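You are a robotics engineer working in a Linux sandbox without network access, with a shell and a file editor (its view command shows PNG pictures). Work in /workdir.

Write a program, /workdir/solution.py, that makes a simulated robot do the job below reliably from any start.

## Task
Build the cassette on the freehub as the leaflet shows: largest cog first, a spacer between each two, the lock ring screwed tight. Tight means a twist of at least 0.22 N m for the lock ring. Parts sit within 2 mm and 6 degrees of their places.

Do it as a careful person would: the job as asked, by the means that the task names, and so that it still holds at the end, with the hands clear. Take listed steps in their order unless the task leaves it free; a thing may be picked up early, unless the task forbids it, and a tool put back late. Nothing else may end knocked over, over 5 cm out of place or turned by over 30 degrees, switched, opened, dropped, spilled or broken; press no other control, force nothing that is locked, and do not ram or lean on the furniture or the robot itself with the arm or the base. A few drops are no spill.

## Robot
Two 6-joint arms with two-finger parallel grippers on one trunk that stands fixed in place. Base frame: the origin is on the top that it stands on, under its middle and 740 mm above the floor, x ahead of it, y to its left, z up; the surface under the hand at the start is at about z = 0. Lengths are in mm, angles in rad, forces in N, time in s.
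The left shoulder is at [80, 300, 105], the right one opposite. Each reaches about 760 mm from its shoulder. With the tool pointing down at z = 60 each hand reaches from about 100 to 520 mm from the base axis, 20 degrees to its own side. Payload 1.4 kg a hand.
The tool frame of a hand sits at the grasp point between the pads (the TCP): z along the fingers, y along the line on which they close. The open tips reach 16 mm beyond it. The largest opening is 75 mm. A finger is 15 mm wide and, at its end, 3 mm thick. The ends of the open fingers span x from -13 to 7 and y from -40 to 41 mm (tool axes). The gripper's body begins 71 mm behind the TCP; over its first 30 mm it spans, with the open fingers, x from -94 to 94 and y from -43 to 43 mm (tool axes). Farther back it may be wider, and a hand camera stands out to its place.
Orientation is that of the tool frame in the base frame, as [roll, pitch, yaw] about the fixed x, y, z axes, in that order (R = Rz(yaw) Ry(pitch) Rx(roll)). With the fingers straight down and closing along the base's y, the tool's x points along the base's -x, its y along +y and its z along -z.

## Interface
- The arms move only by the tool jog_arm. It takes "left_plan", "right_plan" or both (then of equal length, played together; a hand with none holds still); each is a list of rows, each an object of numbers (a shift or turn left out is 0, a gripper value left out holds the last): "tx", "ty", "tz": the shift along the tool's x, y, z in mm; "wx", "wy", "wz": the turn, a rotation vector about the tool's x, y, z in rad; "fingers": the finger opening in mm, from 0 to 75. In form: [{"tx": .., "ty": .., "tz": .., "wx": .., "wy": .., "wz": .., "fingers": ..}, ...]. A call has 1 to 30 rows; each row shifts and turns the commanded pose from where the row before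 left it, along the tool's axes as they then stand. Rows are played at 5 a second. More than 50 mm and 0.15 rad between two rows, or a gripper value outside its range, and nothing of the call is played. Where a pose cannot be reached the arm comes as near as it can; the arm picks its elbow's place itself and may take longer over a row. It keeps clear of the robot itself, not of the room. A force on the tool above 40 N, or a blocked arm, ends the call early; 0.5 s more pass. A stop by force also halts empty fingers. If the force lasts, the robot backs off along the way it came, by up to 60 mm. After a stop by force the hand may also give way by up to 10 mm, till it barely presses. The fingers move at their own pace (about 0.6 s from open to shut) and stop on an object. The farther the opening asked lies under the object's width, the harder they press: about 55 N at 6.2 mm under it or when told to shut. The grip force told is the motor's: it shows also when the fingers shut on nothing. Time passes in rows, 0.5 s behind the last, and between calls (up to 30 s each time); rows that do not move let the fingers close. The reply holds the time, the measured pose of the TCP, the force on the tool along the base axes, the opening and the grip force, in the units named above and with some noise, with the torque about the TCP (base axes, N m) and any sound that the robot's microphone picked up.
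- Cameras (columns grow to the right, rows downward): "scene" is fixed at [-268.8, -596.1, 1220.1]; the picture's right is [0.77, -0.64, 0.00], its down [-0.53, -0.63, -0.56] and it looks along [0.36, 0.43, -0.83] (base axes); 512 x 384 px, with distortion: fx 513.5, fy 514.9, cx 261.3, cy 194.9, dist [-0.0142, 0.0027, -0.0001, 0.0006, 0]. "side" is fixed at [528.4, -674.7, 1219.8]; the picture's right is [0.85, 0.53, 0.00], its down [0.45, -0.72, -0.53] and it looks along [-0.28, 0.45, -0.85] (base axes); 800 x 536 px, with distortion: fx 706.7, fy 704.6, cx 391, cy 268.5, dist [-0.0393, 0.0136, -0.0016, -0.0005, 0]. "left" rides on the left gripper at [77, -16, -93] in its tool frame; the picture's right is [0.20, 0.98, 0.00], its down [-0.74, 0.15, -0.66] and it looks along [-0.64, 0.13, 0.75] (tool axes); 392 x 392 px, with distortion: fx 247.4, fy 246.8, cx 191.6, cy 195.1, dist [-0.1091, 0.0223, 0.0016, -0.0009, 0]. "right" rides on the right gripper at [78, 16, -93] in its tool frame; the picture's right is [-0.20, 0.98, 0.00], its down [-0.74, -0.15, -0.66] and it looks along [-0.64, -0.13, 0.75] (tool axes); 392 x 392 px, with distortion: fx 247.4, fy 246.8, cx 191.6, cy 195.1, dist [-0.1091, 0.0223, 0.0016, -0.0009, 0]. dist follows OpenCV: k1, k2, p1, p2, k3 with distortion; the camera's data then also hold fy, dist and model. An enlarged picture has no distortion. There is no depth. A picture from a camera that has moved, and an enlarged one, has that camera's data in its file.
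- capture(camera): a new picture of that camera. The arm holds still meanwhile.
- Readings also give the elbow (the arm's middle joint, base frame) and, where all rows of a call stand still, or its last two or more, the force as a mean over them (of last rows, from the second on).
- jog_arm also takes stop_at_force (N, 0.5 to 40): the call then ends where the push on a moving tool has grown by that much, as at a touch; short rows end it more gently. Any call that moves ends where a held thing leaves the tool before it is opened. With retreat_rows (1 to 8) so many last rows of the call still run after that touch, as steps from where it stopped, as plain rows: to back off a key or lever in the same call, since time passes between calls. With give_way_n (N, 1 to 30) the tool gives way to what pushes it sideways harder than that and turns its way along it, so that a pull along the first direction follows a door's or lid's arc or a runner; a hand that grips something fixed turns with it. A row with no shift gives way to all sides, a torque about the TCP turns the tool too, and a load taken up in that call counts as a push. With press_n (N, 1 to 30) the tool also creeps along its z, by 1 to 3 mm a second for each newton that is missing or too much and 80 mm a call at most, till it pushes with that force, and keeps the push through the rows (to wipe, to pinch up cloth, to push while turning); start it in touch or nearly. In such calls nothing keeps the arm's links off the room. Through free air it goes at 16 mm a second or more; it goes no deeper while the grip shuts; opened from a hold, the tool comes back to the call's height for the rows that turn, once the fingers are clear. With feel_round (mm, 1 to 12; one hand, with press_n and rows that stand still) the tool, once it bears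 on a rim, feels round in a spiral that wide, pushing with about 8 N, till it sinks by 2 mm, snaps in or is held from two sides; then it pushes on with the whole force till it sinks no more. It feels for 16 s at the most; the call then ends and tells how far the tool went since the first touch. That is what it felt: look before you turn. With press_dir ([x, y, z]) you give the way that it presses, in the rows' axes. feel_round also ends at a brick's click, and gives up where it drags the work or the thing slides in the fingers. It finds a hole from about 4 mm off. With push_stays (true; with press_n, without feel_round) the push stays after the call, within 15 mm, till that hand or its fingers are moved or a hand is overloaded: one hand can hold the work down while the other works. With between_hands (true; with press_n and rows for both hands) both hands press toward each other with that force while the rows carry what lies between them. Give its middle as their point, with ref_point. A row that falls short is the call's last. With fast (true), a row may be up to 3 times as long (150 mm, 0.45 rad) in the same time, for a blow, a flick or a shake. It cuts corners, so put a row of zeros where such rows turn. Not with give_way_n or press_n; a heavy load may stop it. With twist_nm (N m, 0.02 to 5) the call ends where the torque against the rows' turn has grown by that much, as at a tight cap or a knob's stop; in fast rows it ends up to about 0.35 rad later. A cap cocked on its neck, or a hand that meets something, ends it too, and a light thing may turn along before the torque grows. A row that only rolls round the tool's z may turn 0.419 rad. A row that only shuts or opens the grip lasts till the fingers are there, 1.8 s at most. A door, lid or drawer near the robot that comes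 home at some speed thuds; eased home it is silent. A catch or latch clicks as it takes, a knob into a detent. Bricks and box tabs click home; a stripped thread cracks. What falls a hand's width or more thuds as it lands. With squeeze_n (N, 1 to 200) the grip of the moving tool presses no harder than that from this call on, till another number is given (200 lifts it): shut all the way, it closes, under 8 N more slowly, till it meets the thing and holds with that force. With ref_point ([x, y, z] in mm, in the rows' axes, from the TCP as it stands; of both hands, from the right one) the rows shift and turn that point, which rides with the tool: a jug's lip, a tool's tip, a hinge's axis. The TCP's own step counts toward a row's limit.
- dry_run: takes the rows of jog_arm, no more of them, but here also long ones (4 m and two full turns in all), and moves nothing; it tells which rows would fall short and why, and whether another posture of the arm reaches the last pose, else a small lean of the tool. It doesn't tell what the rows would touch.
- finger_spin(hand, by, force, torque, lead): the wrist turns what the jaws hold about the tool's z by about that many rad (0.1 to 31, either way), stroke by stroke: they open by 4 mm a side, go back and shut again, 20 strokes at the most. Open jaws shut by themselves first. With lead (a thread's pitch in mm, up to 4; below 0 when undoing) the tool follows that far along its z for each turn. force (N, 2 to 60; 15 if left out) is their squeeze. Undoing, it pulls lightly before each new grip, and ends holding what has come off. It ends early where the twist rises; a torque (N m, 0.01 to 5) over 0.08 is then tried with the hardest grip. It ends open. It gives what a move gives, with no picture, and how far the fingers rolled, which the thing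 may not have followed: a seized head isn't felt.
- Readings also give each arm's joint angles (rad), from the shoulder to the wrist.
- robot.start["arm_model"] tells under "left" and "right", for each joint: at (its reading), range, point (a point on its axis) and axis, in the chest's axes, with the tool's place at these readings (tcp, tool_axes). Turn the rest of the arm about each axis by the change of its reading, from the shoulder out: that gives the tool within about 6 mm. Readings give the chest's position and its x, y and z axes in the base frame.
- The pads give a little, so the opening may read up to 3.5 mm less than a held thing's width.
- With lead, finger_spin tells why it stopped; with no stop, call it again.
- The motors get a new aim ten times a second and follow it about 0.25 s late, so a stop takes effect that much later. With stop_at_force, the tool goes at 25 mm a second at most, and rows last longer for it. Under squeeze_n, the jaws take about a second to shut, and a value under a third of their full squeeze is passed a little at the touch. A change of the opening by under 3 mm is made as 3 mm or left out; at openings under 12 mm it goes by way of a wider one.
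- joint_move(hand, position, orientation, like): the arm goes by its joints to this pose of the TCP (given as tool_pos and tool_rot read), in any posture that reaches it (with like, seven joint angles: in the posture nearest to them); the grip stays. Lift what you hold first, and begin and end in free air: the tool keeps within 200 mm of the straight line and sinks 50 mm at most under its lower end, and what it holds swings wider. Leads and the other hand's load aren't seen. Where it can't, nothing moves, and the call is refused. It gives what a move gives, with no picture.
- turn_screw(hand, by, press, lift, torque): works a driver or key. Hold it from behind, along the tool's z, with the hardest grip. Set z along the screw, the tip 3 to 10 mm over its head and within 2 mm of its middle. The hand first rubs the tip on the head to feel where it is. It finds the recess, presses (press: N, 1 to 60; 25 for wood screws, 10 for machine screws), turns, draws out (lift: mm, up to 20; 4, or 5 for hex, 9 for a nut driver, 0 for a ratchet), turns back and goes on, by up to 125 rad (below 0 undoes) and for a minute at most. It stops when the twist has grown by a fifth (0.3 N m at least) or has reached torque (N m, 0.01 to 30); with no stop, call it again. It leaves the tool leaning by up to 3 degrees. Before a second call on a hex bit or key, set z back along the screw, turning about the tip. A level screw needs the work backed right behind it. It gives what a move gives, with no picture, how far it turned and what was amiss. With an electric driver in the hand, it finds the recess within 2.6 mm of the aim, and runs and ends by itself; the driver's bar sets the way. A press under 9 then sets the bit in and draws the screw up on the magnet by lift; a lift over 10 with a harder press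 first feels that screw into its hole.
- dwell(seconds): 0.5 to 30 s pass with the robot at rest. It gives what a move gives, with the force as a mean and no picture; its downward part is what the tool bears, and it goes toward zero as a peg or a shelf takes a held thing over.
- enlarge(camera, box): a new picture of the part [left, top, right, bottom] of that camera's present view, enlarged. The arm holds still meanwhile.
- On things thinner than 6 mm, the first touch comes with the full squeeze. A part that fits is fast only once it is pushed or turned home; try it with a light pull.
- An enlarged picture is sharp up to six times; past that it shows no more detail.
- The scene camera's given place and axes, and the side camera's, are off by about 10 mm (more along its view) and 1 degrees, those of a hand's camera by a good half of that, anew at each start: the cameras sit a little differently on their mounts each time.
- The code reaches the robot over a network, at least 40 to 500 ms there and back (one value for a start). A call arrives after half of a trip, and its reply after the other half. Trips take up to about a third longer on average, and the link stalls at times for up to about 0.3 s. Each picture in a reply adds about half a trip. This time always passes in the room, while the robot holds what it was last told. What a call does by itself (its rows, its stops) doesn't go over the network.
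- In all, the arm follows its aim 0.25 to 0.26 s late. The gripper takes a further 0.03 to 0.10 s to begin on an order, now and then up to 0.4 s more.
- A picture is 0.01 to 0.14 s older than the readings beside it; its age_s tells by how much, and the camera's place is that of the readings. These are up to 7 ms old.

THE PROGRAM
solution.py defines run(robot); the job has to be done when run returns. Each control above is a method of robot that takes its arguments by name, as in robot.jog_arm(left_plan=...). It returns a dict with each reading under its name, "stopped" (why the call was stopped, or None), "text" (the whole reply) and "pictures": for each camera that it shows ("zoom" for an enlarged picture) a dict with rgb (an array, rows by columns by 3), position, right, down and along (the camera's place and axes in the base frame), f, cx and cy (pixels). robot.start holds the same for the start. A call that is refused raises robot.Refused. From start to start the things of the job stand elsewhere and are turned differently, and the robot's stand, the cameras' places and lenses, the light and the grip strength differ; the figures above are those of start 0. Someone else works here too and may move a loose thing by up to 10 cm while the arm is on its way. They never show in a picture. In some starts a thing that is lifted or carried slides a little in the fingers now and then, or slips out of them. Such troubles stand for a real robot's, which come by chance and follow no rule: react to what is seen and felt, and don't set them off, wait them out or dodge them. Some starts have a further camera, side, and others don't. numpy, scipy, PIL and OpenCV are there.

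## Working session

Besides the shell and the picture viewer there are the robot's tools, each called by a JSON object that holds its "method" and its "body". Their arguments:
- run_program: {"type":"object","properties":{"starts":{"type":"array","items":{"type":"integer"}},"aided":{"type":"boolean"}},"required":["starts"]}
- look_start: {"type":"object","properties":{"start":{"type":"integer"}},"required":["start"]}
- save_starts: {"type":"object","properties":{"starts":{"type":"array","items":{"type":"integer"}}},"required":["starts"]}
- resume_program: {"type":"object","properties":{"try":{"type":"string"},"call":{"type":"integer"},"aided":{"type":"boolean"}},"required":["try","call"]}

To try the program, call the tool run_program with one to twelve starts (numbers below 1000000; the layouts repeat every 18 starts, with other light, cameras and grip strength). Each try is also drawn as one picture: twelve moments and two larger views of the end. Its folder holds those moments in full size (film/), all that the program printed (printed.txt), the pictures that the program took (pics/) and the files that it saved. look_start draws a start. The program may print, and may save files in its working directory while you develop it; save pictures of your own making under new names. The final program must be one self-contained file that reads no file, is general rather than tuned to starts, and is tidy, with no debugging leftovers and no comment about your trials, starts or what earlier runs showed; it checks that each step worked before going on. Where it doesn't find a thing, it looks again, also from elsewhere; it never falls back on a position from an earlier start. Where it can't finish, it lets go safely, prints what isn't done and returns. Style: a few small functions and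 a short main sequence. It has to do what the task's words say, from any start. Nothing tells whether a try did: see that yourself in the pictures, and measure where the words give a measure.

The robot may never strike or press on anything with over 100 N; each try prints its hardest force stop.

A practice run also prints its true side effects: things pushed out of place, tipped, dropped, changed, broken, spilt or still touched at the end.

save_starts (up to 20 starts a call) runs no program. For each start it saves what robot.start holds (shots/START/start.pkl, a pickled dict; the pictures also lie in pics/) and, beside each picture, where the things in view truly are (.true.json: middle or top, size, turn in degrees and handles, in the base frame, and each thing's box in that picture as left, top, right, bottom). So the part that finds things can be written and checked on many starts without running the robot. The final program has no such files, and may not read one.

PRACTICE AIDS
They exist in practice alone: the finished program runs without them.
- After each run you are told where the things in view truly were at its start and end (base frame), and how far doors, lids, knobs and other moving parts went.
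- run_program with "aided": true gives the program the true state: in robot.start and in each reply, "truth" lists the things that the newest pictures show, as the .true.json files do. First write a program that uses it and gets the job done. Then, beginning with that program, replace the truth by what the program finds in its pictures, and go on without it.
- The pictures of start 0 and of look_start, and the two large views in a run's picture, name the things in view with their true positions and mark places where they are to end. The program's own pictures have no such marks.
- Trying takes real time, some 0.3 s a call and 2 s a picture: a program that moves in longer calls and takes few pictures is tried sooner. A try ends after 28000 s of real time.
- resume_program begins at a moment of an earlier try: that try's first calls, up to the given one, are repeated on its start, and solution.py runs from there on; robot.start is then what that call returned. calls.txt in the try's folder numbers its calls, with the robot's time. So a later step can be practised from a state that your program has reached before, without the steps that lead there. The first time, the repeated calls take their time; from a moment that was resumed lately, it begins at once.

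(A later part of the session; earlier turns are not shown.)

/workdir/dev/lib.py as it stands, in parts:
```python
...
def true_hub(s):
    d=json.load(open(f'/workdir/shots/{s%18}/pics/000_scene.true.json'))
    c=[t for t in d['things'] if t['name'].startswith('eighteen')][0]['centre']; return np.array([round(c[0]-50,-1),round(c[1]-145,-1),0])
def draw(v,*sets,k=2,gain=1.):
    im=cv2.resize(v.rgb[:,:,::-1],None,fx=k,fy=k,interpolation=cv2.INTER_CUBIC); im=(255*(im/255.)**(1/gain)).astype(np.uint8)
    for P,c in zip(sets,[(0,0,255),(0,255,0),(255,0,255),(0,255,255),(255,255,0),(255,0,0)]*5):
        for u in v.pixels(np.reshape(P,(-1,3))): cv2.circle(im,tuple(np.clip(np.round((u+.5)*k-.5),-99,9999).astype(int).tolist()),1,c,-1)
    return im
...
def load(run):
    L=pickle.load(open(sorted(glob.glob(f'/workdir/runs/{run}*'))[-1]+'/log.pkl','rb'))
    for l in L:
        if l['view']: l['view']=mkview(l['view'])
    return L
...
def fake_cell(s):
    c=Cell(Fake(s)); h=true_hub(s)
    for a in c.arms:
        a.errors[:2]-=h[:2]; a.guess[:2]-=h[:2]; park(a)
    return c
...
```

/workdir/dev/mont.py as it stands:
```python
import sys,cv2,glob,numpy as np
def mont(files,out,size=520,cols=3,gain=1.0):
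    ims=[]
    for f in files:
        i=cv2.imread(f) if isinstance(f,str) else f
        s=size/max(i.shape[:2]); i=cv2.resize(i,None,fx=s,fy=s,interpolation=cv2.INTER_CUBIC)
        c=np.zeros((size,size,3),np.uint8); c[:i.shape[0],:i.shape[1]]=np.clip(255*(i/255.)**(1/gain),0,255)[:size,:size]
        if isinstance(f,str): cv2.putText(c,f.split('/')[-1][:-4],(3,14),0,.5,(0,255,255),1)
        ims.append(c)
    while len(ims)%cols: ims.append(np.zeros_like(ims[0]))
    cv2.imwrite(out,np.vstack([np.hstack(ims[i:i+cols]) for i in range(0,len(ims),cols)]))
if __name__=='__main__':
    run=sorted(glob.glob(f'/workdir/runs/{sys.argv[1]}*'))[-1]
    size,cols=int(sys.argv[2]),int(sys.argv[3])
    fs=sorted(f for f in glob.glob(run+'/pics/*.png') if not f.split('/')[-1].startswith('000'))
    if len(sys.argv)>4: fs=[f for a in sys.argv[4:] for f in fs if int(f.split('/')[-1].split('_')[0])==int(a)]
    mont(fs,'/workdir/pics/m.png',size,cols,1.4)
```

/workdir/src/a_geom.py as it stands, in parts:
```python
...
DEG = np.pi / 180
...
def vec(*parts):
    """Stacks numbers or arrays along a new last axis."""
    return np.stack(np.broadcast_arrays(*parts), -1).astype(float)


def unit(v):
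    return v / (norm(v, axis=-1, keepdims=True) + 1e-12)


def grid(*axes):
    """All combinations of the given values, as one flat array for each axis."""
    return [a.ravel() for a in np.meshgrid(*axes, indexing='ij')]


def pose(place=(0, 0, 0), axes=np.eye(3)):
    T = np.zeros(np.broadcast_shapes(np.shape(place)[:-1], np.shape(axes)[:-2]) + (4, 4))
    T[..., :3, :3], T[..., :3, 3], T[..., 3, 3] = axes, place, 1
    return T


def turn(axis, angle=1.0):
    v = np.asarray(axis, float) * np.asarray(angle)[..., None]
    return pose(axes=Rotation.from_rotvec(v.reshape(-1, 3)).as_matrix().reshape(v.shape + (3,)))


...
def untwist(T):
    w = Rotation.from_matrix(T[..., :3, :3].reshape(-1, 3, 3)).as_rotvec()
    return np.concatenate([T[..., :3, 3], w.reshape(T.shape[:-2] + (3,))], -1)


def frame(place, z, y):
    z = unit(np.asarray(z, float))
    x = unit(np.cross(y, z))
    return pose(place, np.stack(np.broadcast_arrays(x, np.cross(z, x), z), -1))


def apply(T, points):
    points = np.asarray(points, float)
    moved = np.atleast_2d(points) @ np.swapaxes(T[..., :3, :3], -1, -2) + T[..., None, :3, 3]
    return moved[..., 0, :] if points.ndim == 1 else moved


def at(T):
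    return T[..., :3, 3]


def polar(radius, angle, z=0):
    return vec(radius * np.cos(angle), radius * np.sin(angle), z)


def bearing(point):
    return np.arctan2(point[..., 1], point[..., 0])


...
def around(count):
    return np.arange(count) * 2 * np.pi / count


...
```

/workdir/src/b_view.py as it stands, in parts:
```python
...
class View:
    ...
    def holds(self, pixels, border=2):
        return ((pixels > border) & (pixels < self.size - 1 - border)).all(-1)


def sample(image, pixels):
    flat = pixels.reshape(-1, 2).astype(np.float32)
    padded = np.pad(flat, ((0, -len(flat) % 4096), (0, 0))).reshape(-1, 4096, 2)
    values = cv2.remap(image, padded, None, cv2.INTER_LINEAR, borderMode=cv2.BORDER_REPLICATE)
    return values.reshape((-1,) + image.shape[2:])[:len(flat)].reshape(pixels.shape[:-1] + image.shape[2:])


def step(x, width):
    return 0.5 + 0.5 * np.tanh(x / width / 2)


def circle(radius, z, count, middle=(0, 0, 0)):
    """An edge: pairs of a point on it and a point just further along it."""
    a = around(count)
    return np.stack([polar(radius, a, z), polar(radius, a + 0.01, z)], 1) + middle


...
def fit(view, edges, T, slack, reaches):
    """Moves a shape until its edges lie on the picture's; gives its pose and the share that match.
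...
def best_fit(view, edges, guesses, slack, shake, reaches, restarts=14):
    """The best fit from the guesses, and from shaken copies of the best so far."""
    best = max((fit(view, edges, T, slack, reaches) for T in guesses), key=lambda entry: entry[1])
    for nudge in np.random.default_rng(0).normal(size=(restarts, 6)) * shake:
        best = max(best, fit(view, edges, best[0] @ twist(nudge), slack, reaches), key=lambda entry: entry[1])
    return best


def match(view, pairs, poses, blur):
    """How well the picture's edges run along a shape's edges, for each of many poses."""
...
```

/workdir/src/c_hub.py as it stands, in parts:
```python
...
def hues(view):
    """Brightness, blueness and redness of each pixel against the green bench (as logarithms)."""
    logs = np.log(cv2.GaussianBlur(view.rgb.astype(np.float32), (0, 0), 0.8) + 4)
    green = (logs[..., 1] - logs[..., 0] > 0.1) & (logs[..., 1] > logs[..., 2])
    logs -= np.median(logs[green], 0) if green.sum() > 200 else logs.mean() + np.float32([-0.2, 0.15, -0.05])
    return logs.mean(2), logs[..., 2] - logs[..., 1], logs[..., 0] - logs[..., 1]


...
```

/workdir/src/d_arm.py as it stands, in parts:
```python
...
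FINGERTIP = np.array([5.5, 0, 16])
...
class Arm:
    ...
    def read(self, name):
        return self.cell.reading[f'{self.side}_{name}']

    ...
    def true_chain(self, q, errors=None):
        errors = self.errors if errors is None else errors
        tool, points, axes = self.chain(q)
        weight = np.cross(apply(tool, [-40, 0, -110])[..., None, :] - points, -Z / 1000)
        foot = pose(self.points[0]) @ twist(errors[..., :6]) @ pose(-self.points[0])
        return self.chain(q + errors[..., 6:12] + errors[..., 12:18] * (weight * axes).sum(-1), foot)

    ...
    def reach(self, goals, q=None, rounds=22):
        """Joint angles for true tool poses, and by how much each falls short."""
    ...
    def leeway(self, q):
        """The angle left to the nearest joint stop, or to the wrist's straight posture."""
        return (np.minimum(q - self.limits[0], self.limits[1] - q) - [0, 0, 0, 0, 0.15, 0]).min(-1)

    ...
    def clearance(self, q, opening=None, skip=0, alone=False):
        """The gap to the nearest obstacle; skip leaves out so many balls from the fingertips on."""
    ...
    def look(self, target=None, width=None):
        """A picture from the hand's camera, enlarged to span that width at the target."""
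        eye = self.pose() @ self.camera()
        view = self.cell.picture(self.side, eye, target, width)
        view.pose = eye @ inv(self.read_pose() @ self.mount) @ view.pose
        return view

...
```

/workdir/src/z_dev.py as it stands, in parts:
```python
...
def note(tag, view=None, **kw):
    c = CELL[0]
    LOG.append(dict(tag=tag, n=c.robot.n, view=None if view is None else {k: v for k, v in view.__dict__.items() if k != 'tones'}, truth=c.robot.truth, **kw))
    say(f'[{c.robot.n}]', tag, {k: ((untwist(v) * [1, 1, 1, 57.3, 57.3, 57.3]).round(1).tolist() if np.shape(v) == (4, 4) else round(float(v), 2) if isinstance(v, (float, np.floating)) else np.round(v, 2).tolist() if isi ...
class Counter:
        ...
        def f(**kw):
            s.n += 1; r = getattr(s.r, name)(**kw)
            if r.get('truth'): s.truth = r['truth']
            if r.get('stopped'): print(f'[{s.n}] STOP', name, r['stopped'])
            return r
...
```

View /workdir/pics/m.png

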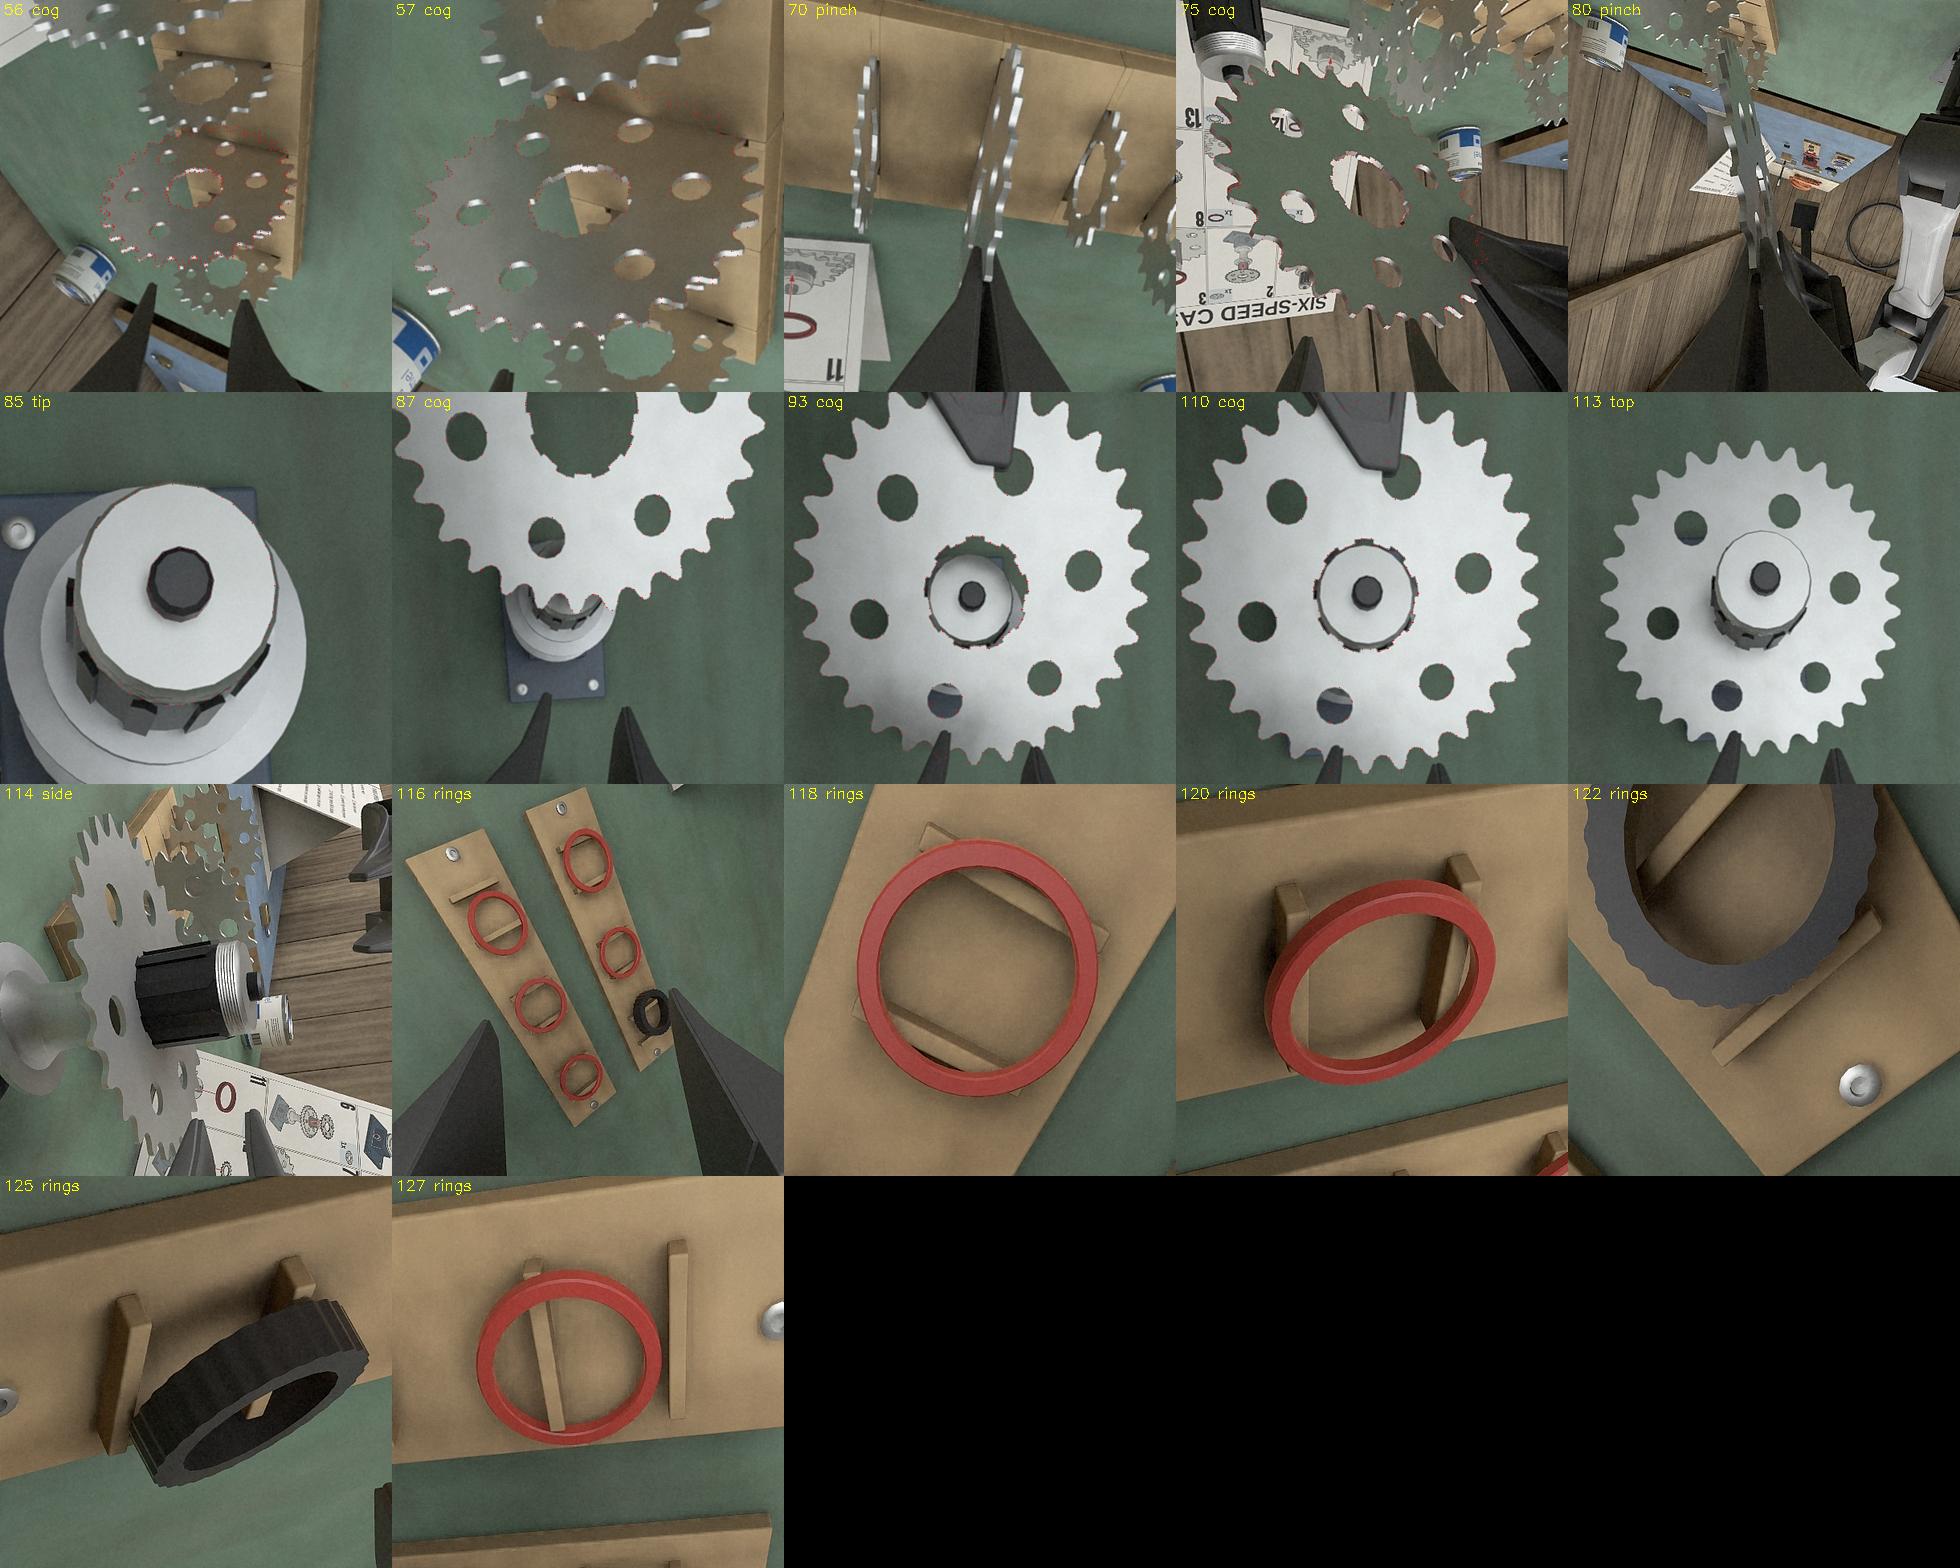

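```bash
cd /workdir
cd dev; cat > v6.py <<'EOF'
from lib import *
L=[l for l in load('016') if l['tag']=='rings']
def ring_model(ro,ri,h):
    def edges(T,eye):
        out,inn=circle(ro,0,60),circle(ri,0,48); up=np.sign(eye[2])*h/2*Z
        near=((eye-out[:,0])*out[:,0]).sum(1)>0; far=((eye-inn[:,0])*inn[:,0]).sum(1)<0
        P=np.vstack([out[~near]+up,out[near]-up,inn[~far]+up,inn[far]-up])
        return P
    return edges
ims=[]
for i,pl,dims in((1,(-20,-275,17),(21.5,17.6,4)),(2,(-20,-275,17),(21.5,17.6,4)),(5,(-17,-210,14),(21.5,17.6,4)),(3,(76,-341,18),(22.2,16,10)),(4,(76,-341,18),(22.2,16,10))):
    v=L[i]['view']
    T,sh=best_fit(v,ring_model(*dims),[pose(pl)@turn(X,a) for a in(-.25,0,.25)],[8,8,8,.2,.2,1e-3],[2,2,2,.1,.1,0],(20,12,6,3,2),20)
    print(i,untwist(T)*[1,1,1,57.3,57.3,57.3],sh)
    if i in(1,2,5):
      for ro,ri,h in((21.5,17.3,4),(21.5,17.5,4),(21.5,17.7,4),(21.5,17.9,4),(21.5,17.7,3.5),(21.5,17.7,3),(21.5,17.5,3.5),(21.5,17.5,3)):
        T2,s2=fit(v,ring_model(ro,ri,h),T,[8,8,8,.2,.2,1e-3],(4,3,2,2)); print('   ',ro,ri,h,round(s2,2),at(T2))
    ims.append(draw(v,apply(T,ring_model(*dims)(T,apply(inv(T),at(v.pose)))[:,0]),gain=1.8))
mont(ims,'/workdir/pics/m.png',600,3)
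for s in range(18):
    d=json.load(open(f'/workdir/shots/{s}/pics/000_scene.true.json'))['things']; h=true_hub(s)
    print(s,[(t['name'][0],*(np.array(t['centre'])-h).astype(int).tolist(),t['tilt']) for t in d if t['name'] in('cog spacer','lock ring') ])
EOF
python3 v6.py
```

```text
1 [ -20.68 -274.4    13.25   -3.52   -4.93   -0.72] 0.7314814814814815
    21.5 17.3 4 0.52 [ -20.6  -274.43   13.17]
    21.5 17.5 4 0.66 [ -20.71 -274.31   13.41]
    21.5 17.7 4 0.75 [ -20.59 -274.4    13.22]
    21.5 17.9 4 0.82 [ -20.51 -274.46   13.47]
    21.5 17.7 3.5 0.69 [ -20.62 -274.34   13.66]
    21.5 17.7 3 0.69 [ -20.64 -274.32   13.88]
    21.5 17.5 3.5 0.68 [ -20.63 -274.39   13.73]
    21.5 17.5 3 0.69 [ -20.65 -274.37   14.  ]
2 [ -17.83 -272.99   16.11   -0.55   -0.2    -0.  ] 0.5648148148148148
    21.5 17.3 4 0.54 [ -18.28 -273.22   16.37]
    21.5 17.5 4 0.6 [ -17.91 -273.03   16.14]
    21.5 17.7 4 0.59 [ -17.56 -272.85   15.93]
    21.5 17.9 4 0.62 [ -16.65 -272.45   15.2 ]
    21.5 17.7 3.5 0.6 [ -17.52 -272.85   16.16]
    21.5 17.7 3 0.97 [ -17.77 -272.92   16.64]
    21.5 17.5 3.5 0.61 [ -17.87 -273.     16.35]
    21.5 17.5 3 0.67 [ -17.65 -272.91   16.51]
5 [ -15.11 -209.5    11.44   -3.54    7.5     0.  ] 0.5277777777777778
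    21.5 17.3 4 0.39 [ -14.79 -209.51   10.7 ]
    21.5 17.5 4 0.45 [ -15.38 -209.52   11.96]
    21.5 17.7 4 0.56 [ -15.25 -209.51   11.77]
    21.5 17.9 4 0.64 [ -14.69 -209.61   10.84]
    21.5 17.7 3.5 0.68 [ -15.22 -209.51   11.76]
    21.5 17.7 3 0.94 [ -15.47 -209.47   12.17]
    21.5 17.5 3.5 0.52 [ -15.34 -209.54   11.87]
    21.5 17.5 3 0.72 [ -15.57 -209.46   12.36]
3 [  70.95 -341.81   19.85   -9.35   11.4    -2.28] 0.4166666666666667
4 [  75.89 -339.02   19.81   -9.39   11.11   -1.35] 0.6851851851851852
0 [('c', -14, -201, 17, 0), ('c', -26, -277, 17, 2), ('c', -20, -350, 17, 0), ('c', 68, -212, 14, 10), ('c', 69, -288, 14, 10), ('l', 70, -350, 20, 0)]
1 [('c', -22, -210, 14, 10), ('c', -25, -284, 14, 10), ('c', -20, -350, 17, 0), ('c', 72, -200, 17, 0), ('c', 70, -275, 17, 0), ('l', 70, -350, 20, 0)]
2 [('c', -20, -200, 17, 0), ('c', -20, -275, 17, 0), ('c', -22, -338, 14, 10), ('c', 68, -208, 17, 0), ('c', 69, -275, 17, 0), ('l', 70, -350, 20, 0)]
3 [('c', -14, -202, 17, 0), ('c', -16, -284, 14, 10), ('c', -20, -350, 17, 0), ('c', 70, -200, 17, 0), ('c', 73, -264, 14, 10), ('l', 70, -350, 20, 0)]
4 [('c', -21, -213, 14, 10), ('c', -20, -275, 17, 0), ('c', -22, -339, 14, 10), ('c', 70, -200, 17, 0), ('c', 70, -275, 17, 0), ('l', 74, -349, 20, 0)]
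5 [('c', -20, -200, 17, 0), ('c', -20, -275, 17, 0), ('c', -20, -350, 17, 0), ('c', 67, -209, 14, 10), ('c', 66, -275, 17, 0), ('l', 65, -352, 20, 0)]
6 [('c', -23, -211, 14, 10), ('c', -24, -285, 14, 10), ('c', -20, -350, 17, 0), ('c', 64, -211, 14, 10), ('c', 70, -275, 17, 0), ('l', 70, -350, 20, 0)]
7 [('c', -26, -207, 15, 15), ('c', -18, -273, 17, 0), ('c', -16, -342, 15, 14), ('c', 70, -200, 17, 0), ('c', 70, -275, 17, 0), ('l', 69, -340, 19, 16)]
8 [('c', -20, -213, 15, 6), ('c', -20, -275, 17, 0), ('c', -20, -350, 17, 0), ('c', 70, -200, 17, 0), ('c', 75, -276, 17, 0), ('l', 70, -350, 20, 0)]
9 [('c', -24, -213, 14, 10), ('c', -24, -275, 17, 0), ('c', -20, -350, 17, 0), ('c', 70, -200, 17, 0), ('c', 70, -275, 17, 0), ('l', 70, -350, 20, 0)]
10 [('c', -20, -200, 17, 0), ('c', -22, -265, 14, 10), ('c', -13, -357, 15, 15), ('c', 70, -200, 17, 0), ('c', 70, -275, 17, 0), ('l', 70, -350, 20, 0)]
11 [('c', -20, -200, 17, 0), ('c', -17, -275, 17, 0), ('c', -20, -350, 17, 0), ('c', 70, -200, 17, 0), ('c', 65, -275, 17, 0), ('l', 70, -350, 20, 0)]
12 [('c', -20, -200, 17, 0), ('c', -21, -266, 15, 15), ('c', -21, -338, 14, 10), ('c', 70, -200, 17, 0), ('c', 72, -274, 17, 0), ('l', 77, -341, 18, 14)]
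13 [('c', -20, -200, 17, 0), ('c', -20, -275, 17, 0), ('c', -23, -348, 17, 0), ('c', 64, -192, 15, 14), ('c', 72, -265, 14, 10), ('l', 70, -350, 20, 0)]
14 [('c', -20, -200, 17, 0), ('c', -21, -286, 14, 10), ('c', -20, -350, 17, 0), ('c', 70, -200, 17, 0), ('c', 70, -275, 17, 0), ('l', 70, -350, 20, 0)]
15 [('c', -17, -210, 14, 10), ('c', -20, -275, 17, 0), ('c', -20, -350, 17, 0), ('c', 70, -201, 17, 0), ('c', 67, -275, 17, 0), ('l', 76, -341, 18, 14)]
16 [('c', -15, -209, 14, 10), ('c', -20, -275, 17, 0), ('c', -17, -358, 17, 1), ('c', 67, -201, 17, 0), ('c', 69, -277, 17, 0), ('l', 70, -350, 20, 0)]
17 [('c', -20, -200, 17, 0), ('c', -20, -275, 17, 0), ('c', -20, -350, 17, 0), ('c', 72, -200, 17, 0), ('c', 70, -275, 17, 0), ('l', 72, -339, 19, 15)]
```

View /workdir/pics/m.png

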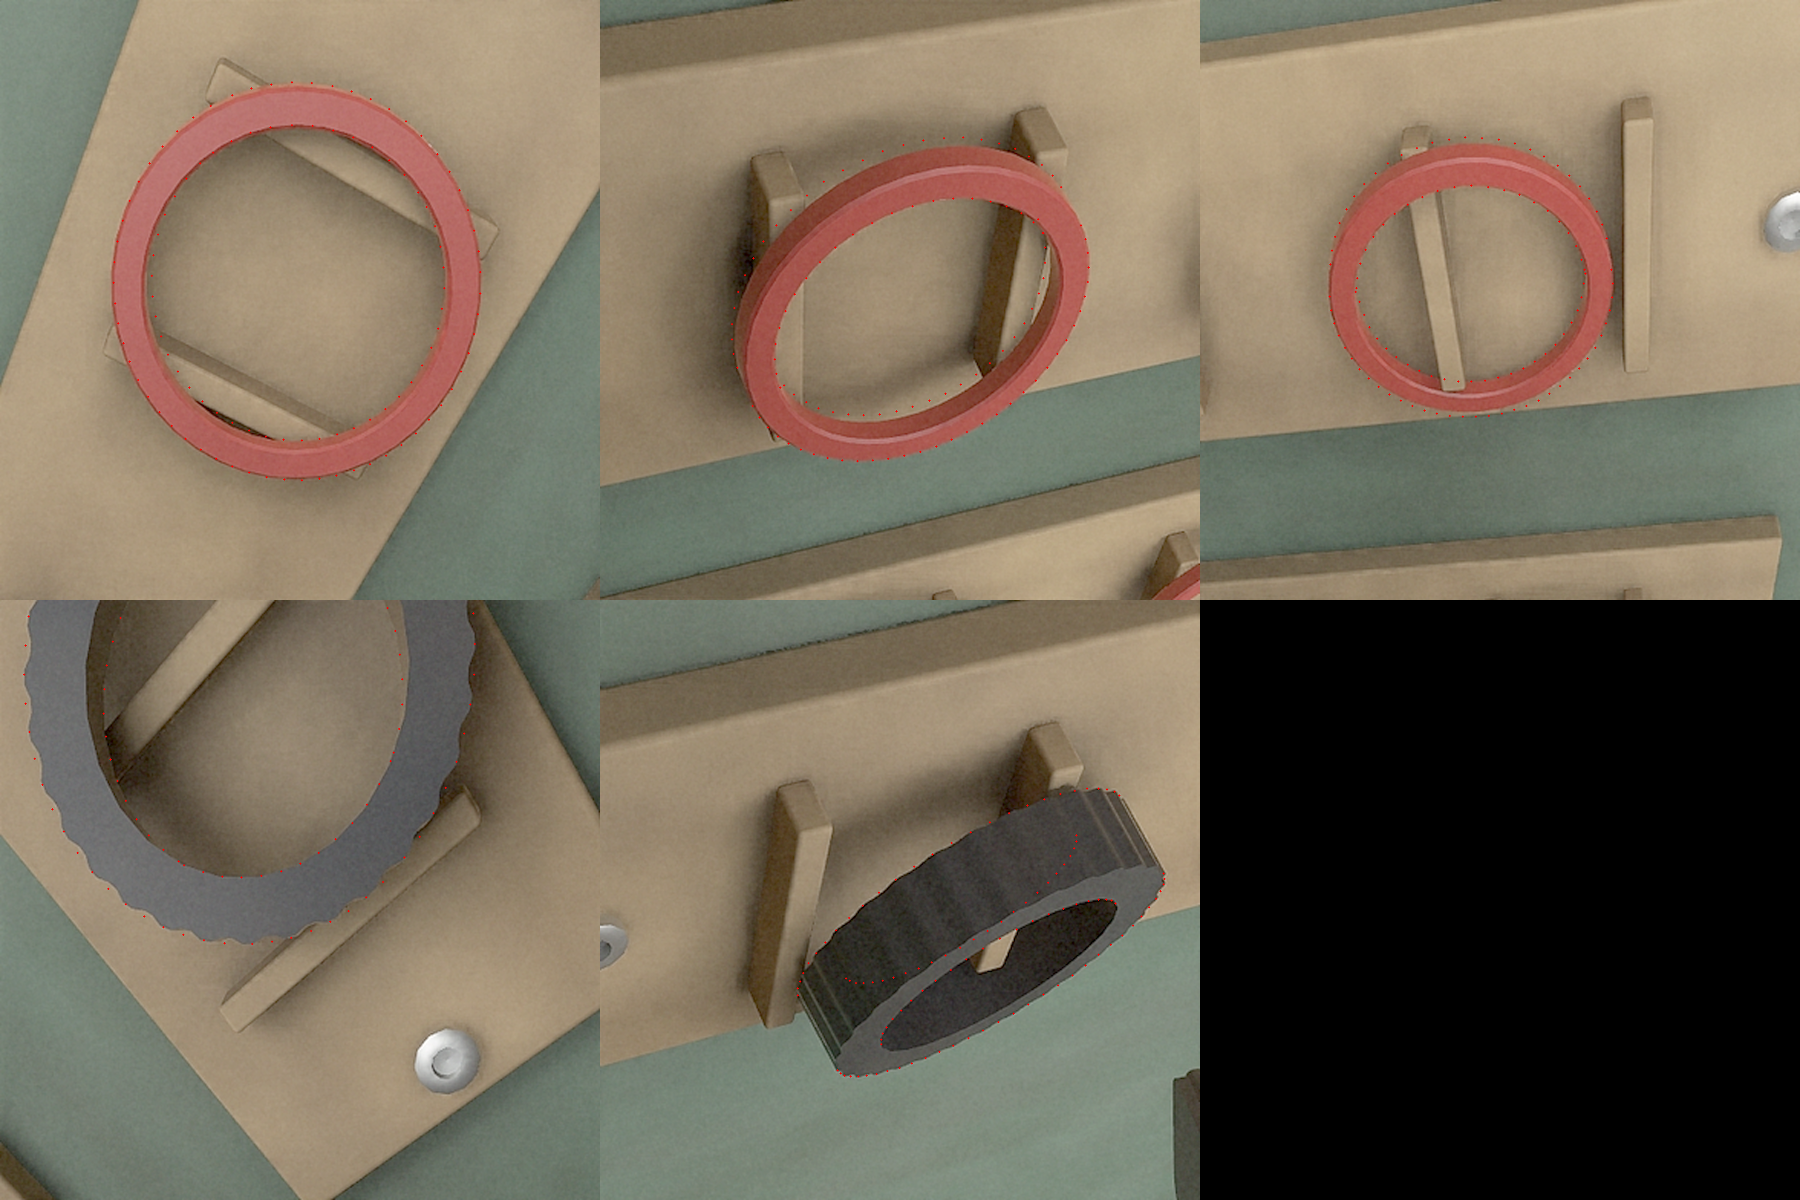

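```bash
cd /workdir/dev; cat > v7.py <<'EOF'
from lib import *
def ring_grip(way,pitch,depth):
    # tool pose in ring frame; camera side toward 'way'; lowest corner of the pads at -depth
    return turn(Z,way)@pose([1.0,0,-depth])@turn(Y,pitch)@turn(X,np.pi)@pose([-5.5,0,-16])
print(ring_grip(0,25*DEG,4).round(2))
for s in (0,13,8,15,1,2,14):
    c=fake_cell(s); c.ground=32; c.rack=0; c.stack=124; print('layout',s,true_hub(s))
    for A in c.arms:
        home=bearing(A.true_chain(A.zero)[1][0]); out=[]
        for p in (0,5,10,15,20,25,30,35):
            ways=home+np.arange(-130,131,5)*DEG
            r=[]
            for z in (146,129):
                q,short=A.reach(pose([0,0,z])@ring_grip(ways,p*DEG,4)); ok=(short<1)&(A.leeway(q)>.06)&(A.clearance(q,50,skip=6,alone=True)>8)
                r.append(''.join('#' if o else '.' for o in ok))
            out.append(f'   {A.side[0]} {p:2d} {r[0]} {r[1]}')
        print('\n'.join(out[::1] if A.side=='right' or s in(15,1,14) else []))
EOF
python3 v7.py
```

```text
[[ 0.91  0.   -0.42  2.78]
 [ 0.   -1.   -0.    0.  ]
 [-0.42  0.   -0.91 12.83]
 [ 0.    0.    0.    1.  ]]
layout 0 [240. -50.   0.]

   r  0 ..###########...........................###########.. ..#################################################..
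   r  5 .......#######################################....... ...###############################################...
   r 10 ........#####################################........ ....#############################################....
   r 15 .........###################################......... ......#########################################......
   r 20 .........###################################......... .......#######################################.......
   r 25 ..........#################################.......... ........#####################################........
   r 30 ..........#################################.......... .........###################################.........
   r 35 ..........#################################.......... .........###################################.........
layout 13 [240.  50.   0.]

   r  0 ..................................................... ..##.............................................#...
   r  5 ..................................................... .....................................................
   r 10 ...................###############................... ............#############################............
   r 15 ..............#########################.............. ...........###############################...........
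   r 20 ............#############################............ ..........#################################..........
   r 25 ............#############################............ ..........#################################..........
   r 30 ...........###############################........... ..........#################################..........
   r 35 ...........###############################........... ..........#################################..........
layout 8 [290. -50.   0.]

   r  0 ..####.........................................####.. ..#################...............#################..
   r  5 ............#############################............ ...###############################################...
   r 10 ..........#################################.......... .....###########################################.....
   r 15 ..........#################################.......... .......#######################################.......
   r 20 ..........#################################.......... ........#####################################........
   r 25 ..........#################################.......... .........###################################.........
   r 30 ..........#################################.......... .........###################################.........
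   r 35 ..........#################################.......... .........###################################.........
layout 15 [290.   0.   0.]
   l  0 ..................................................... ..######.....................................######..
   l  5 ..................................................... ..........#################################..........
   l 10 ...............#######################............... .........###################################.........
   l 15 ............#############################............ .........###################################.........
   l 20 ...........###############################........... ..........#################################..........
   l 25 ...........###############################........... ..........#################################..........
   l 30 ...........###############################........... ..........#################################..........
   l 35 ...........###############################........... ..........#################################..........
   r  0 ..................................................... ..######.....................................######..
   r  5 ..................................................... ...........################################..........
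   r 10 ...............#######################............... .........###################################.........
   r 15 ............#############################............ .........###################################.........
   r 20 ...........###############################........... ..........#################################..........
   r 25 ...........###############################........... ..........#################################..........
   r 30 ...........###############################........... ..........#################################..........
   r 35 ...........###############################........... ..........#################################..........
layout 1 [290.  50.   0.]
   l  0 ..####.........................................####.. ..#################...............#################..
   l  5 ............#############################............ ...###############################################...
   l 10 ..........#################################.......... .....###########################################.....
   l 15 ..........#################################.......... .......#######################################.......
   l 20 ..........#################################.......... ........#####################################........
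   l 25 ..........#################################.......... .........###################################.........
   l 30 ..........#################################.......... .........###################################.........
   l 35 ..........#################################.......... .........###################################.........
   r  0 ..................................................... .....................................................
   r  5 ..................................................... .....................................................
   r 10 ..................................................... ...................###############...................
   r 15 .................###################................. .............###########################.............
   r 20 ..............#########################.............. ............#############################............
   r 25 .............###########################............. ...........###############################...........
   r 30 ............#############################............ ...........###############################...........
   r 35 ............#############################............ ...........###############################...........
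layout 2 [290. 100.   0.]

   r  0 ..................................................... .....................................................
   r  5 ..................................................... .....................................................
   r 10 ..................................................... .....................................................
   r 15 ..................................................... .......................#######.......................
   r 20 ...................###############................... ................#####################................
   r 25 ...............#######################............... ..............#########################..............
   r 30 ..............#########################.............. .............###########################.............
   r 35 .............###########################............. ............#############################............
layout 14 [290. 150.   0.]
   l  0 ..#################################################.. ..#################################################..
   l  5 .....###########################################..... ..#################################################..
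   l 10 .......#######################################....... ...###############################################...
   l 15 ........#####################################........ .....###########################################.....
   l 20 .........###################################......... .......#######################################.......
   l 25 ..........#################################.......... ........#####################################........
   l 30 ..........#################################.......... .........###################################.........
   l 35 ..........#################################.......... .........###################################.........
   r  0 ..................................................... .....................................................
   r  5 ..................................................... .....................................................
   r 10 ..................................................... .....................................................
   r 15 ..................................................... .....................................................
   r 20 ..................................................... .....................................................
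   r 25 ......................#########...................... ...................###############...................
   r 30 ..................#################.................. ................#####################................
   r 35 ................#####################................ ...............#######################...............
```

```bash
cd /workdir; cat > src/h_ring.py <<'EOF'
# ---------------------------------------------------------------- rings

class Ring:
    """A kind of ring: its sizes, the height of its straight wall, and how far the fingertips go below its middle."""

    def __init__(self, name, outer, inner, height, wall, depth):
        self.name, self.outer, self.inner, self.height, self.wall, self.depth = name, outer, inner, height, wall, depth
        self.balls = np.c_[polar(outer - 4, around(8)), [7] * 8]

    def edges(self, _, eye):
        outer, inner, up = circle(self.outer, 0, 60), circle(self.inner, 0, 48), np.sign(eye[2]) * self.wall / 2 * Z
        near, far = (((eye - rim[:, 0]) * rim[:, 0]).sum(1) * sign > 0 for rim, sign in ((outer, 1), (inner, -1)))
        through = norm((inner[:, 0] + (eye - inner[:, 0]) * self.wall / abs(eye[2]))[:, :2], axis=1) < self.inner
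        parts = [outer[~near] + up, outer[near] - up, inner[~far] + up, inner[through] - up]
        return np.vstack(parts + [outer[near] + up, inner[far] + up] * (self is LOCK_RING))

    def colour(self, view):
        bright, blue, red = hues(view)
        if self is SPACER:
            return step(red - 0.95, 0.08)
        return step(-0.25 - bright, 0.08) * step(0.55 - red, 0.05) * step(blue - 0.02, 0.04)


SPACER = Ring('spacer', 21.5, 17.7, 4, 2.9, 4.5)
LOCK_RING = Ring('lock ring', 22.2, 16.1, 10, 10, 2)


def spot_ring(view, ring, places):
    """Among the given poses, the one where a ring's colour shows best, and a score from 0 to 1."""
    colour, angles = ring.colour(view), around(24)
    eye = apply(inv(places[len(places) // 2]), at(view.pose))
    rise = ring.height / 2 * np.sign(eye[2]) * np.sign(polar(1, angles) @ eye)

    def mean(points):
        pixels = view.pixels(apply(places, points))
        return (sample(colour, pixels) * view.holds(pixels)).mean(1)

    scores = (mean(polar((ring.outer + ring.inner) / 2, angles)) - mean(polar(ring.outer + 3, angles, -rise))
              - 0.5 * mean(polar(5, angles[::3])))
    return places[scores.argmax()], scores.max()


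def see_ring(arm, ring, guess, span, view=None):
    """Looks at a ring that is within span of the guess."""
    view = view or arm.look(at(guess), 2 * ring.outer + 2 * span + 14)
    across = frame(at(guess), at(guess) - at(view.pose), view.pose[:3, 1])[:3, :3]
    strides = np.arange(-span, span + 0.1, 1)
    shifts = pose(vec(*grid(strides, strides, [-5, 0, 5])) @ across.T)
    tilts = turn(vec(*grid([-0.2, 0, 0.2], [-0.2, 0, 0.2]), 0))
    rough, score = max((spot_ring(view, ring, shifts @ guess @ tilt) for tilt in tilts), key=lambda entry: entry[1])
    T, share = best_fit(view, ring.edges, [rough], [8, 8, 8, 0.2, 0.2, 1e-3], [0.7, 0.7, 1, 0.06, 0.06, 0], (10, 6, 3, 2, 2))
    note('ring', view, _P=apply(T, ring.edges(T, apply(inv(T), at(view.pose)))[:, 0]), _guess=guess, _ring=ring.name, _span=span, T=T, off=inv(guess) @ T, score=score, share=share)
    return T if share > 0.45 and score > 0.4 else None


def ring_grip(way, pitch, depth):
    """The tool's pose across a ring, in the ring's frame, leaning that way with its fingertips at that depth."""
    return turn(Z, way) @ pose([1, 0, -depth]) @ turn(Y, pitch) @ turn(X, np.pi) @ pose(-FINGERTIP)


EOF
cd dev; cat > v8.py <<'EOF'
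from lib import *
import lib,time
L=[l for l in load('016') if l['tag']=='rings']
ims=[]
lib.note=lambda tag,v,**k:(print({a:(untwist(b)*[1,1,1,57.3,57.3,57.3] if np.shape(b)==(4,4) else b) for a,b in k.items() if a[0]!='_'}),ims.append(draw(v,k['_P'],gain=1.5)))
v=L[0]['view']
for ring in (SPACER,LOCK_RING):
    t=time.time(); P=pose(vec(*grid(np.arange(-130,180,2),np.arange(-460,-90,2)),17)); T,s=spot_ring(v,ring,P); print(at(T),s,time.time()-t)
    ims.append(cv2.cvtColor((ring.colour(v)*255).astype(np.uint8),cv2.COLOR_GRAY2BGR))
for i,pl,ring in((1,(-20,-275,17),SPACER),(2,(-20,-275,17),SPACER),(5,(-17,-210,14),SPACER),(3,(76,-341,18),LOCK_RING),(4,(76,-341,18),LOCK_RING)):
    t=time.time(); see_ring(None,ring,pose(np.array(pl)+[3,-4,2]),10,L[i]['view']); print(time.time()-t)
for i in (3,4,1): ims.append(cv2.cvtColor((LOCK_RING.colour(L[i]['view'])*255).astype(np.uint8),cv2.COLOR_GRAY2BGR))
mont(ims,'/workdir/pics/m.png',392,5)
for i,p in((0,(650,1000)),(4,(200,200))): pass
b=np.dstack(hues(L[0]['view'])); print('wood',b[200,130],'red',b[195,172],b[120,78],'lock',b[212,260],b[230,276],'finger',b[350,350])
EOF
python3 v8.py
```

```text
[  64. -274.   17.] 0.94166756 0.21756744384765625
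[  76. -340.   17.] 0.6696147 0.17887616157531738
{'T': array([ -20.82, -274.32,   15.29,   -0.24,    0.54,    0.49]), 'off': array([-3.82,  4.68, -3.71, -0.24,  0.54,  0.49]), 'score': np.float32(0.90121794), 'share': np.float64(0.9074074074074074)}
0.2697794437408447
{'T': array([ -17.86, -272.97,   16.73,   -0.59,    0.1 ,   -0.  ]), 'off': array([-0.86,  6.03, -2.27, -0.59,  0.1 , -0.  ]), 'score': np.float32(0.9834813), 'share': np.float64(0.9626168224299065)}
0.24995040893554688
{'T': array([ -15.53, -209.45,   12.27,   -3.97,   10.02,   -0.61]), 'off': array([-1.53,  4.55, -3.73, -3.97, 10.02, -0.61]), 'score': np.float32(0.9879403), 'share': np.float64(0.9537037037037037)}
0.23917555809020996
{'T': array([  70.81, -341.84,   18.99,   -9.59,   11.84,   -1.5 ]), 'off': array([-8.19,  3.16, -1.01, -9.59, 11.84, -1.5 ]), 'score': np.float32(0.35161635), 'share': np.float64(0.36423841059602646)}
0.25957536697387695
{'T': array([  61.25, -342.62,   28.08,  -12.03,   13.77,   -1.5 ]), 'off': array([-17.75,   2.38,   8.08, -12.03,  13.77,  -1.5 ]), 'score': np.float32(0.52279496), 'share': np.float64(0.33088235294117646)}
0.27741408348083496
wood [ 0.07 -0.11  0.59] red [-0.1   0.01 -0.01] [-0.07 -0.08  0.9 ] lock [-1.38  0.06  0.32] [-1.07  0.01  0.27] finger [-1.08  0.02  0.14]
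```

View /workdir/pics/m.png

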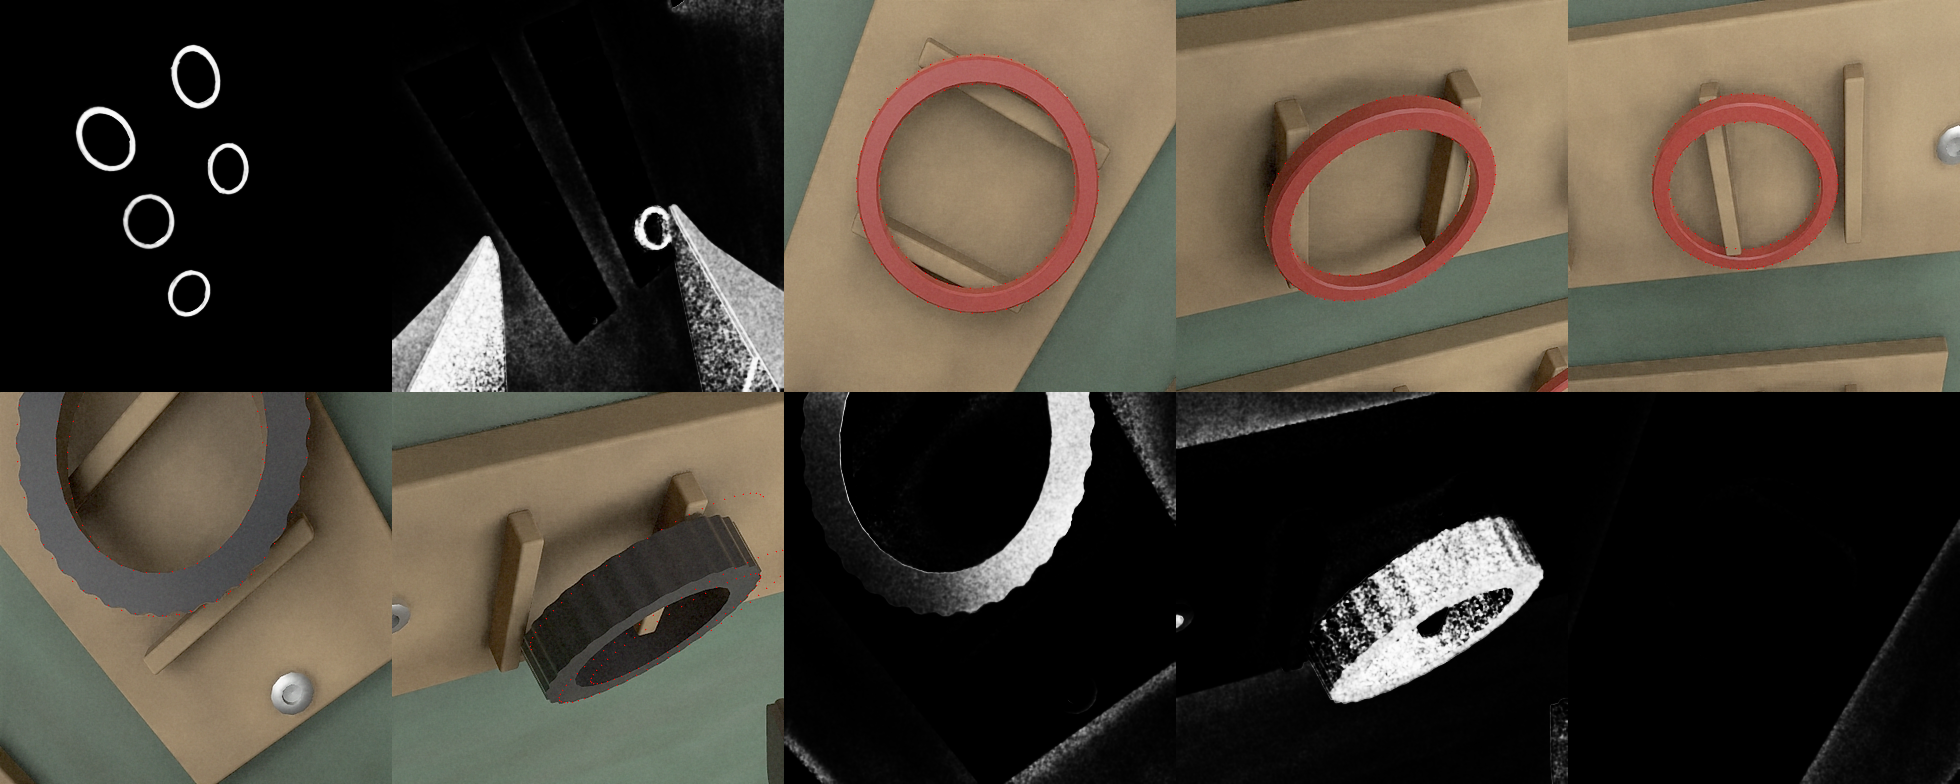

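```bash
cd /workdir; python3 - <<'EOF'
p='/workdir/src/h_ring.py'; s=open(p).read()
a=s.index('    def colour'); b=s.index('SPACER = ')
s=s[:a]+'''    def colour(self, view):
        bright, _, red = hues(view)
        return step(red - 0.9, 0.08) if self is SPACER else step(-0.3 - bright, 0.2) * step(0.8 - red, 0.08)


'''+s[b:]
a=s.index('def spot_ring'); b=s.index('def ring_grip')
s=s[:a]+'''def score_ring(view, ring, places):
    """How well a ring's colour shows on its wall, and not round it, at each of many poses."""
    colour, angles = ring.colour(view), around(24)
    eye = apply(inv(places[len(places) // 2]), at(view.pose))
    rise = ring.height / 2 * np.sign(eye[2]) * np.tanh(-4 * polar(1, angles) @ unit(eye))

    def mean(points):
        pixels = view.pixels(apply(places, points))
        return (sample(colour, pixels) * view.holds(pixels)).mean(1)

    return mean(polar((ring.outer + ring.inner) / 2, angles, rise / 2)) - mean(polar(ring.outer + 2.5, angles, rise))


def spot_ring(view, ring, places):
    """Finds a ring among the given poses; gives its pose, the share of edges that match and its colour's score."""
    scores = score_ring(view, ring, places)
    places = places[np.argsort(-scores)[:300]]
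    places = (places[:, None] @ turn(vec(*grid([-0.2, 0, 0.2], [-0.2, 0, 0.2]), 0))).reshape(-1, 4, 4)
    scale = view.f[0] / norm(at(places[0]) - at(view.pose))
    pairs = ring.edges(None, apply(inv(places[4]), at(view.pose)))
    scores = score_ring(view, ring, places) + 2 * match(view, pairs, places, max(0.6 * scale, 1))
    T, share = best_fit(view, ring.edges, places[np.argsort(-scores)[:40:4]], [8, 8, 8, 0.2, 0.2, 1e-3],
                        [0.7, 0.7, 1, 0.05, 0.05, 0], (2 * scale + 2, scale + 2, 3, 2, 2))
    return T, share, score_ring(view, ring, T[None])[0]


def see_ring(arm, ring, guess, span, view=None):
    """Looks at a ring that is within span of the guess."""
    view = view or arm.look(at(guess), 2 * ring.outer + 2 * span + 20)
    across = frame(at(guess), at(guess) - at(view.pose), view.pose[:3, 1])[:3, :3]
    strides = np.arange(-span, span + 0.1, 1)
    T, share, score = spot_ring(view, ring, pose(vec(*grid(strides, strides, [-5, 0, 5])) @ across.T) @ guess)
    note('ring', view, _P=apply(T, ring.edges(T, apply(inv(T), at(view.pose)))[:, 0]), _guess=guess, _ring=ring.name, _span=span, T=T, off=inv(guess) @ T, score=score, share=share)
    return T if share > 0.45 and score > 0.2 else None


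'''+s[b:]
open(p,'w').write(s)
EOF
cd dev; sed -i 's/T,s=spot_ring(v,ring,P); print(at(T),s,time.time()-t)/T,s,s2=spot_ring(v,ring,P); print(untwist(T),s,s2,time.time()-t)/' v8.py; python3 v8.py
```

```text
[  70.43 -201.22   11.79   -0.01    0.01   -0.  ] 0.9811320754716981 0.9782894 0.5253419876098633
[  75.78 -341.35   14.38   -0.15    0.2     0.02] 0.8461538461538461 0.57776463 0.497769832611084
{'T': array([ -20.82, -274.32,   15.33,   -0.16,    0.59,   -0.  ]), 'off': array([-3.82,  4.68, -3.67, -0.16,  0.59, -0.  ]), 'score': np.float32(0.8936661), 'share': np.float64(0.9150943396226415)}
0.36517810821533203
{'T': array([ -17.87, -272.97,   16.74,   -0.59,    0.11,   -0.  ]), 'off': array([-0.87,  6.03, -2.26, -0.59,  0.11, -0.  ]), 'score': np.float32(0.9803191), 'share': np.float64(0.9719626168224299)}
0.3375973701477051
{'T': array([ -15.51, -209.46,   12.24,   -3.97,   10.  ,   -0.61]), 'off': array([-1.51,  4.54, -3.76, -3.97, 10.  , -0.61]), 'score': np.float32(0.9665213), 'share': np.float64(0.9629629629629629)}
0.3530101776123047
{'T': array([  75.9 , -346.48,   22.92,  -11.09,   -2.55,    0.01]), 'off': array([ -3.1 ,  -1.48,   2.92, -11.09,  -2.55,   0.01]), 'score': np.float32(0.26305878), 'share': np.float64(0.14935064935064934)}
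0.4102451801300049
{'T': array([  76.35, -338.76,   19.56,   -9.25,   11.18,   -0.19]), 'off': array([-2.65,  6.24, -0.44, -9.25, 11.18, -0.19]), 'score': np.float32(0.6673007), 'share': np.float64(0.9333333333333333)}
0.3956897258758545
wood [ 0.07 -0.11  0.59] red [-0.1   0.01 -0.01] [-0.07 -0.08  0.9 ] lock [-1.38  0.06  0.32] [-1.07  0.01  0.27] finger [-1.08  0.02  0.14]
```

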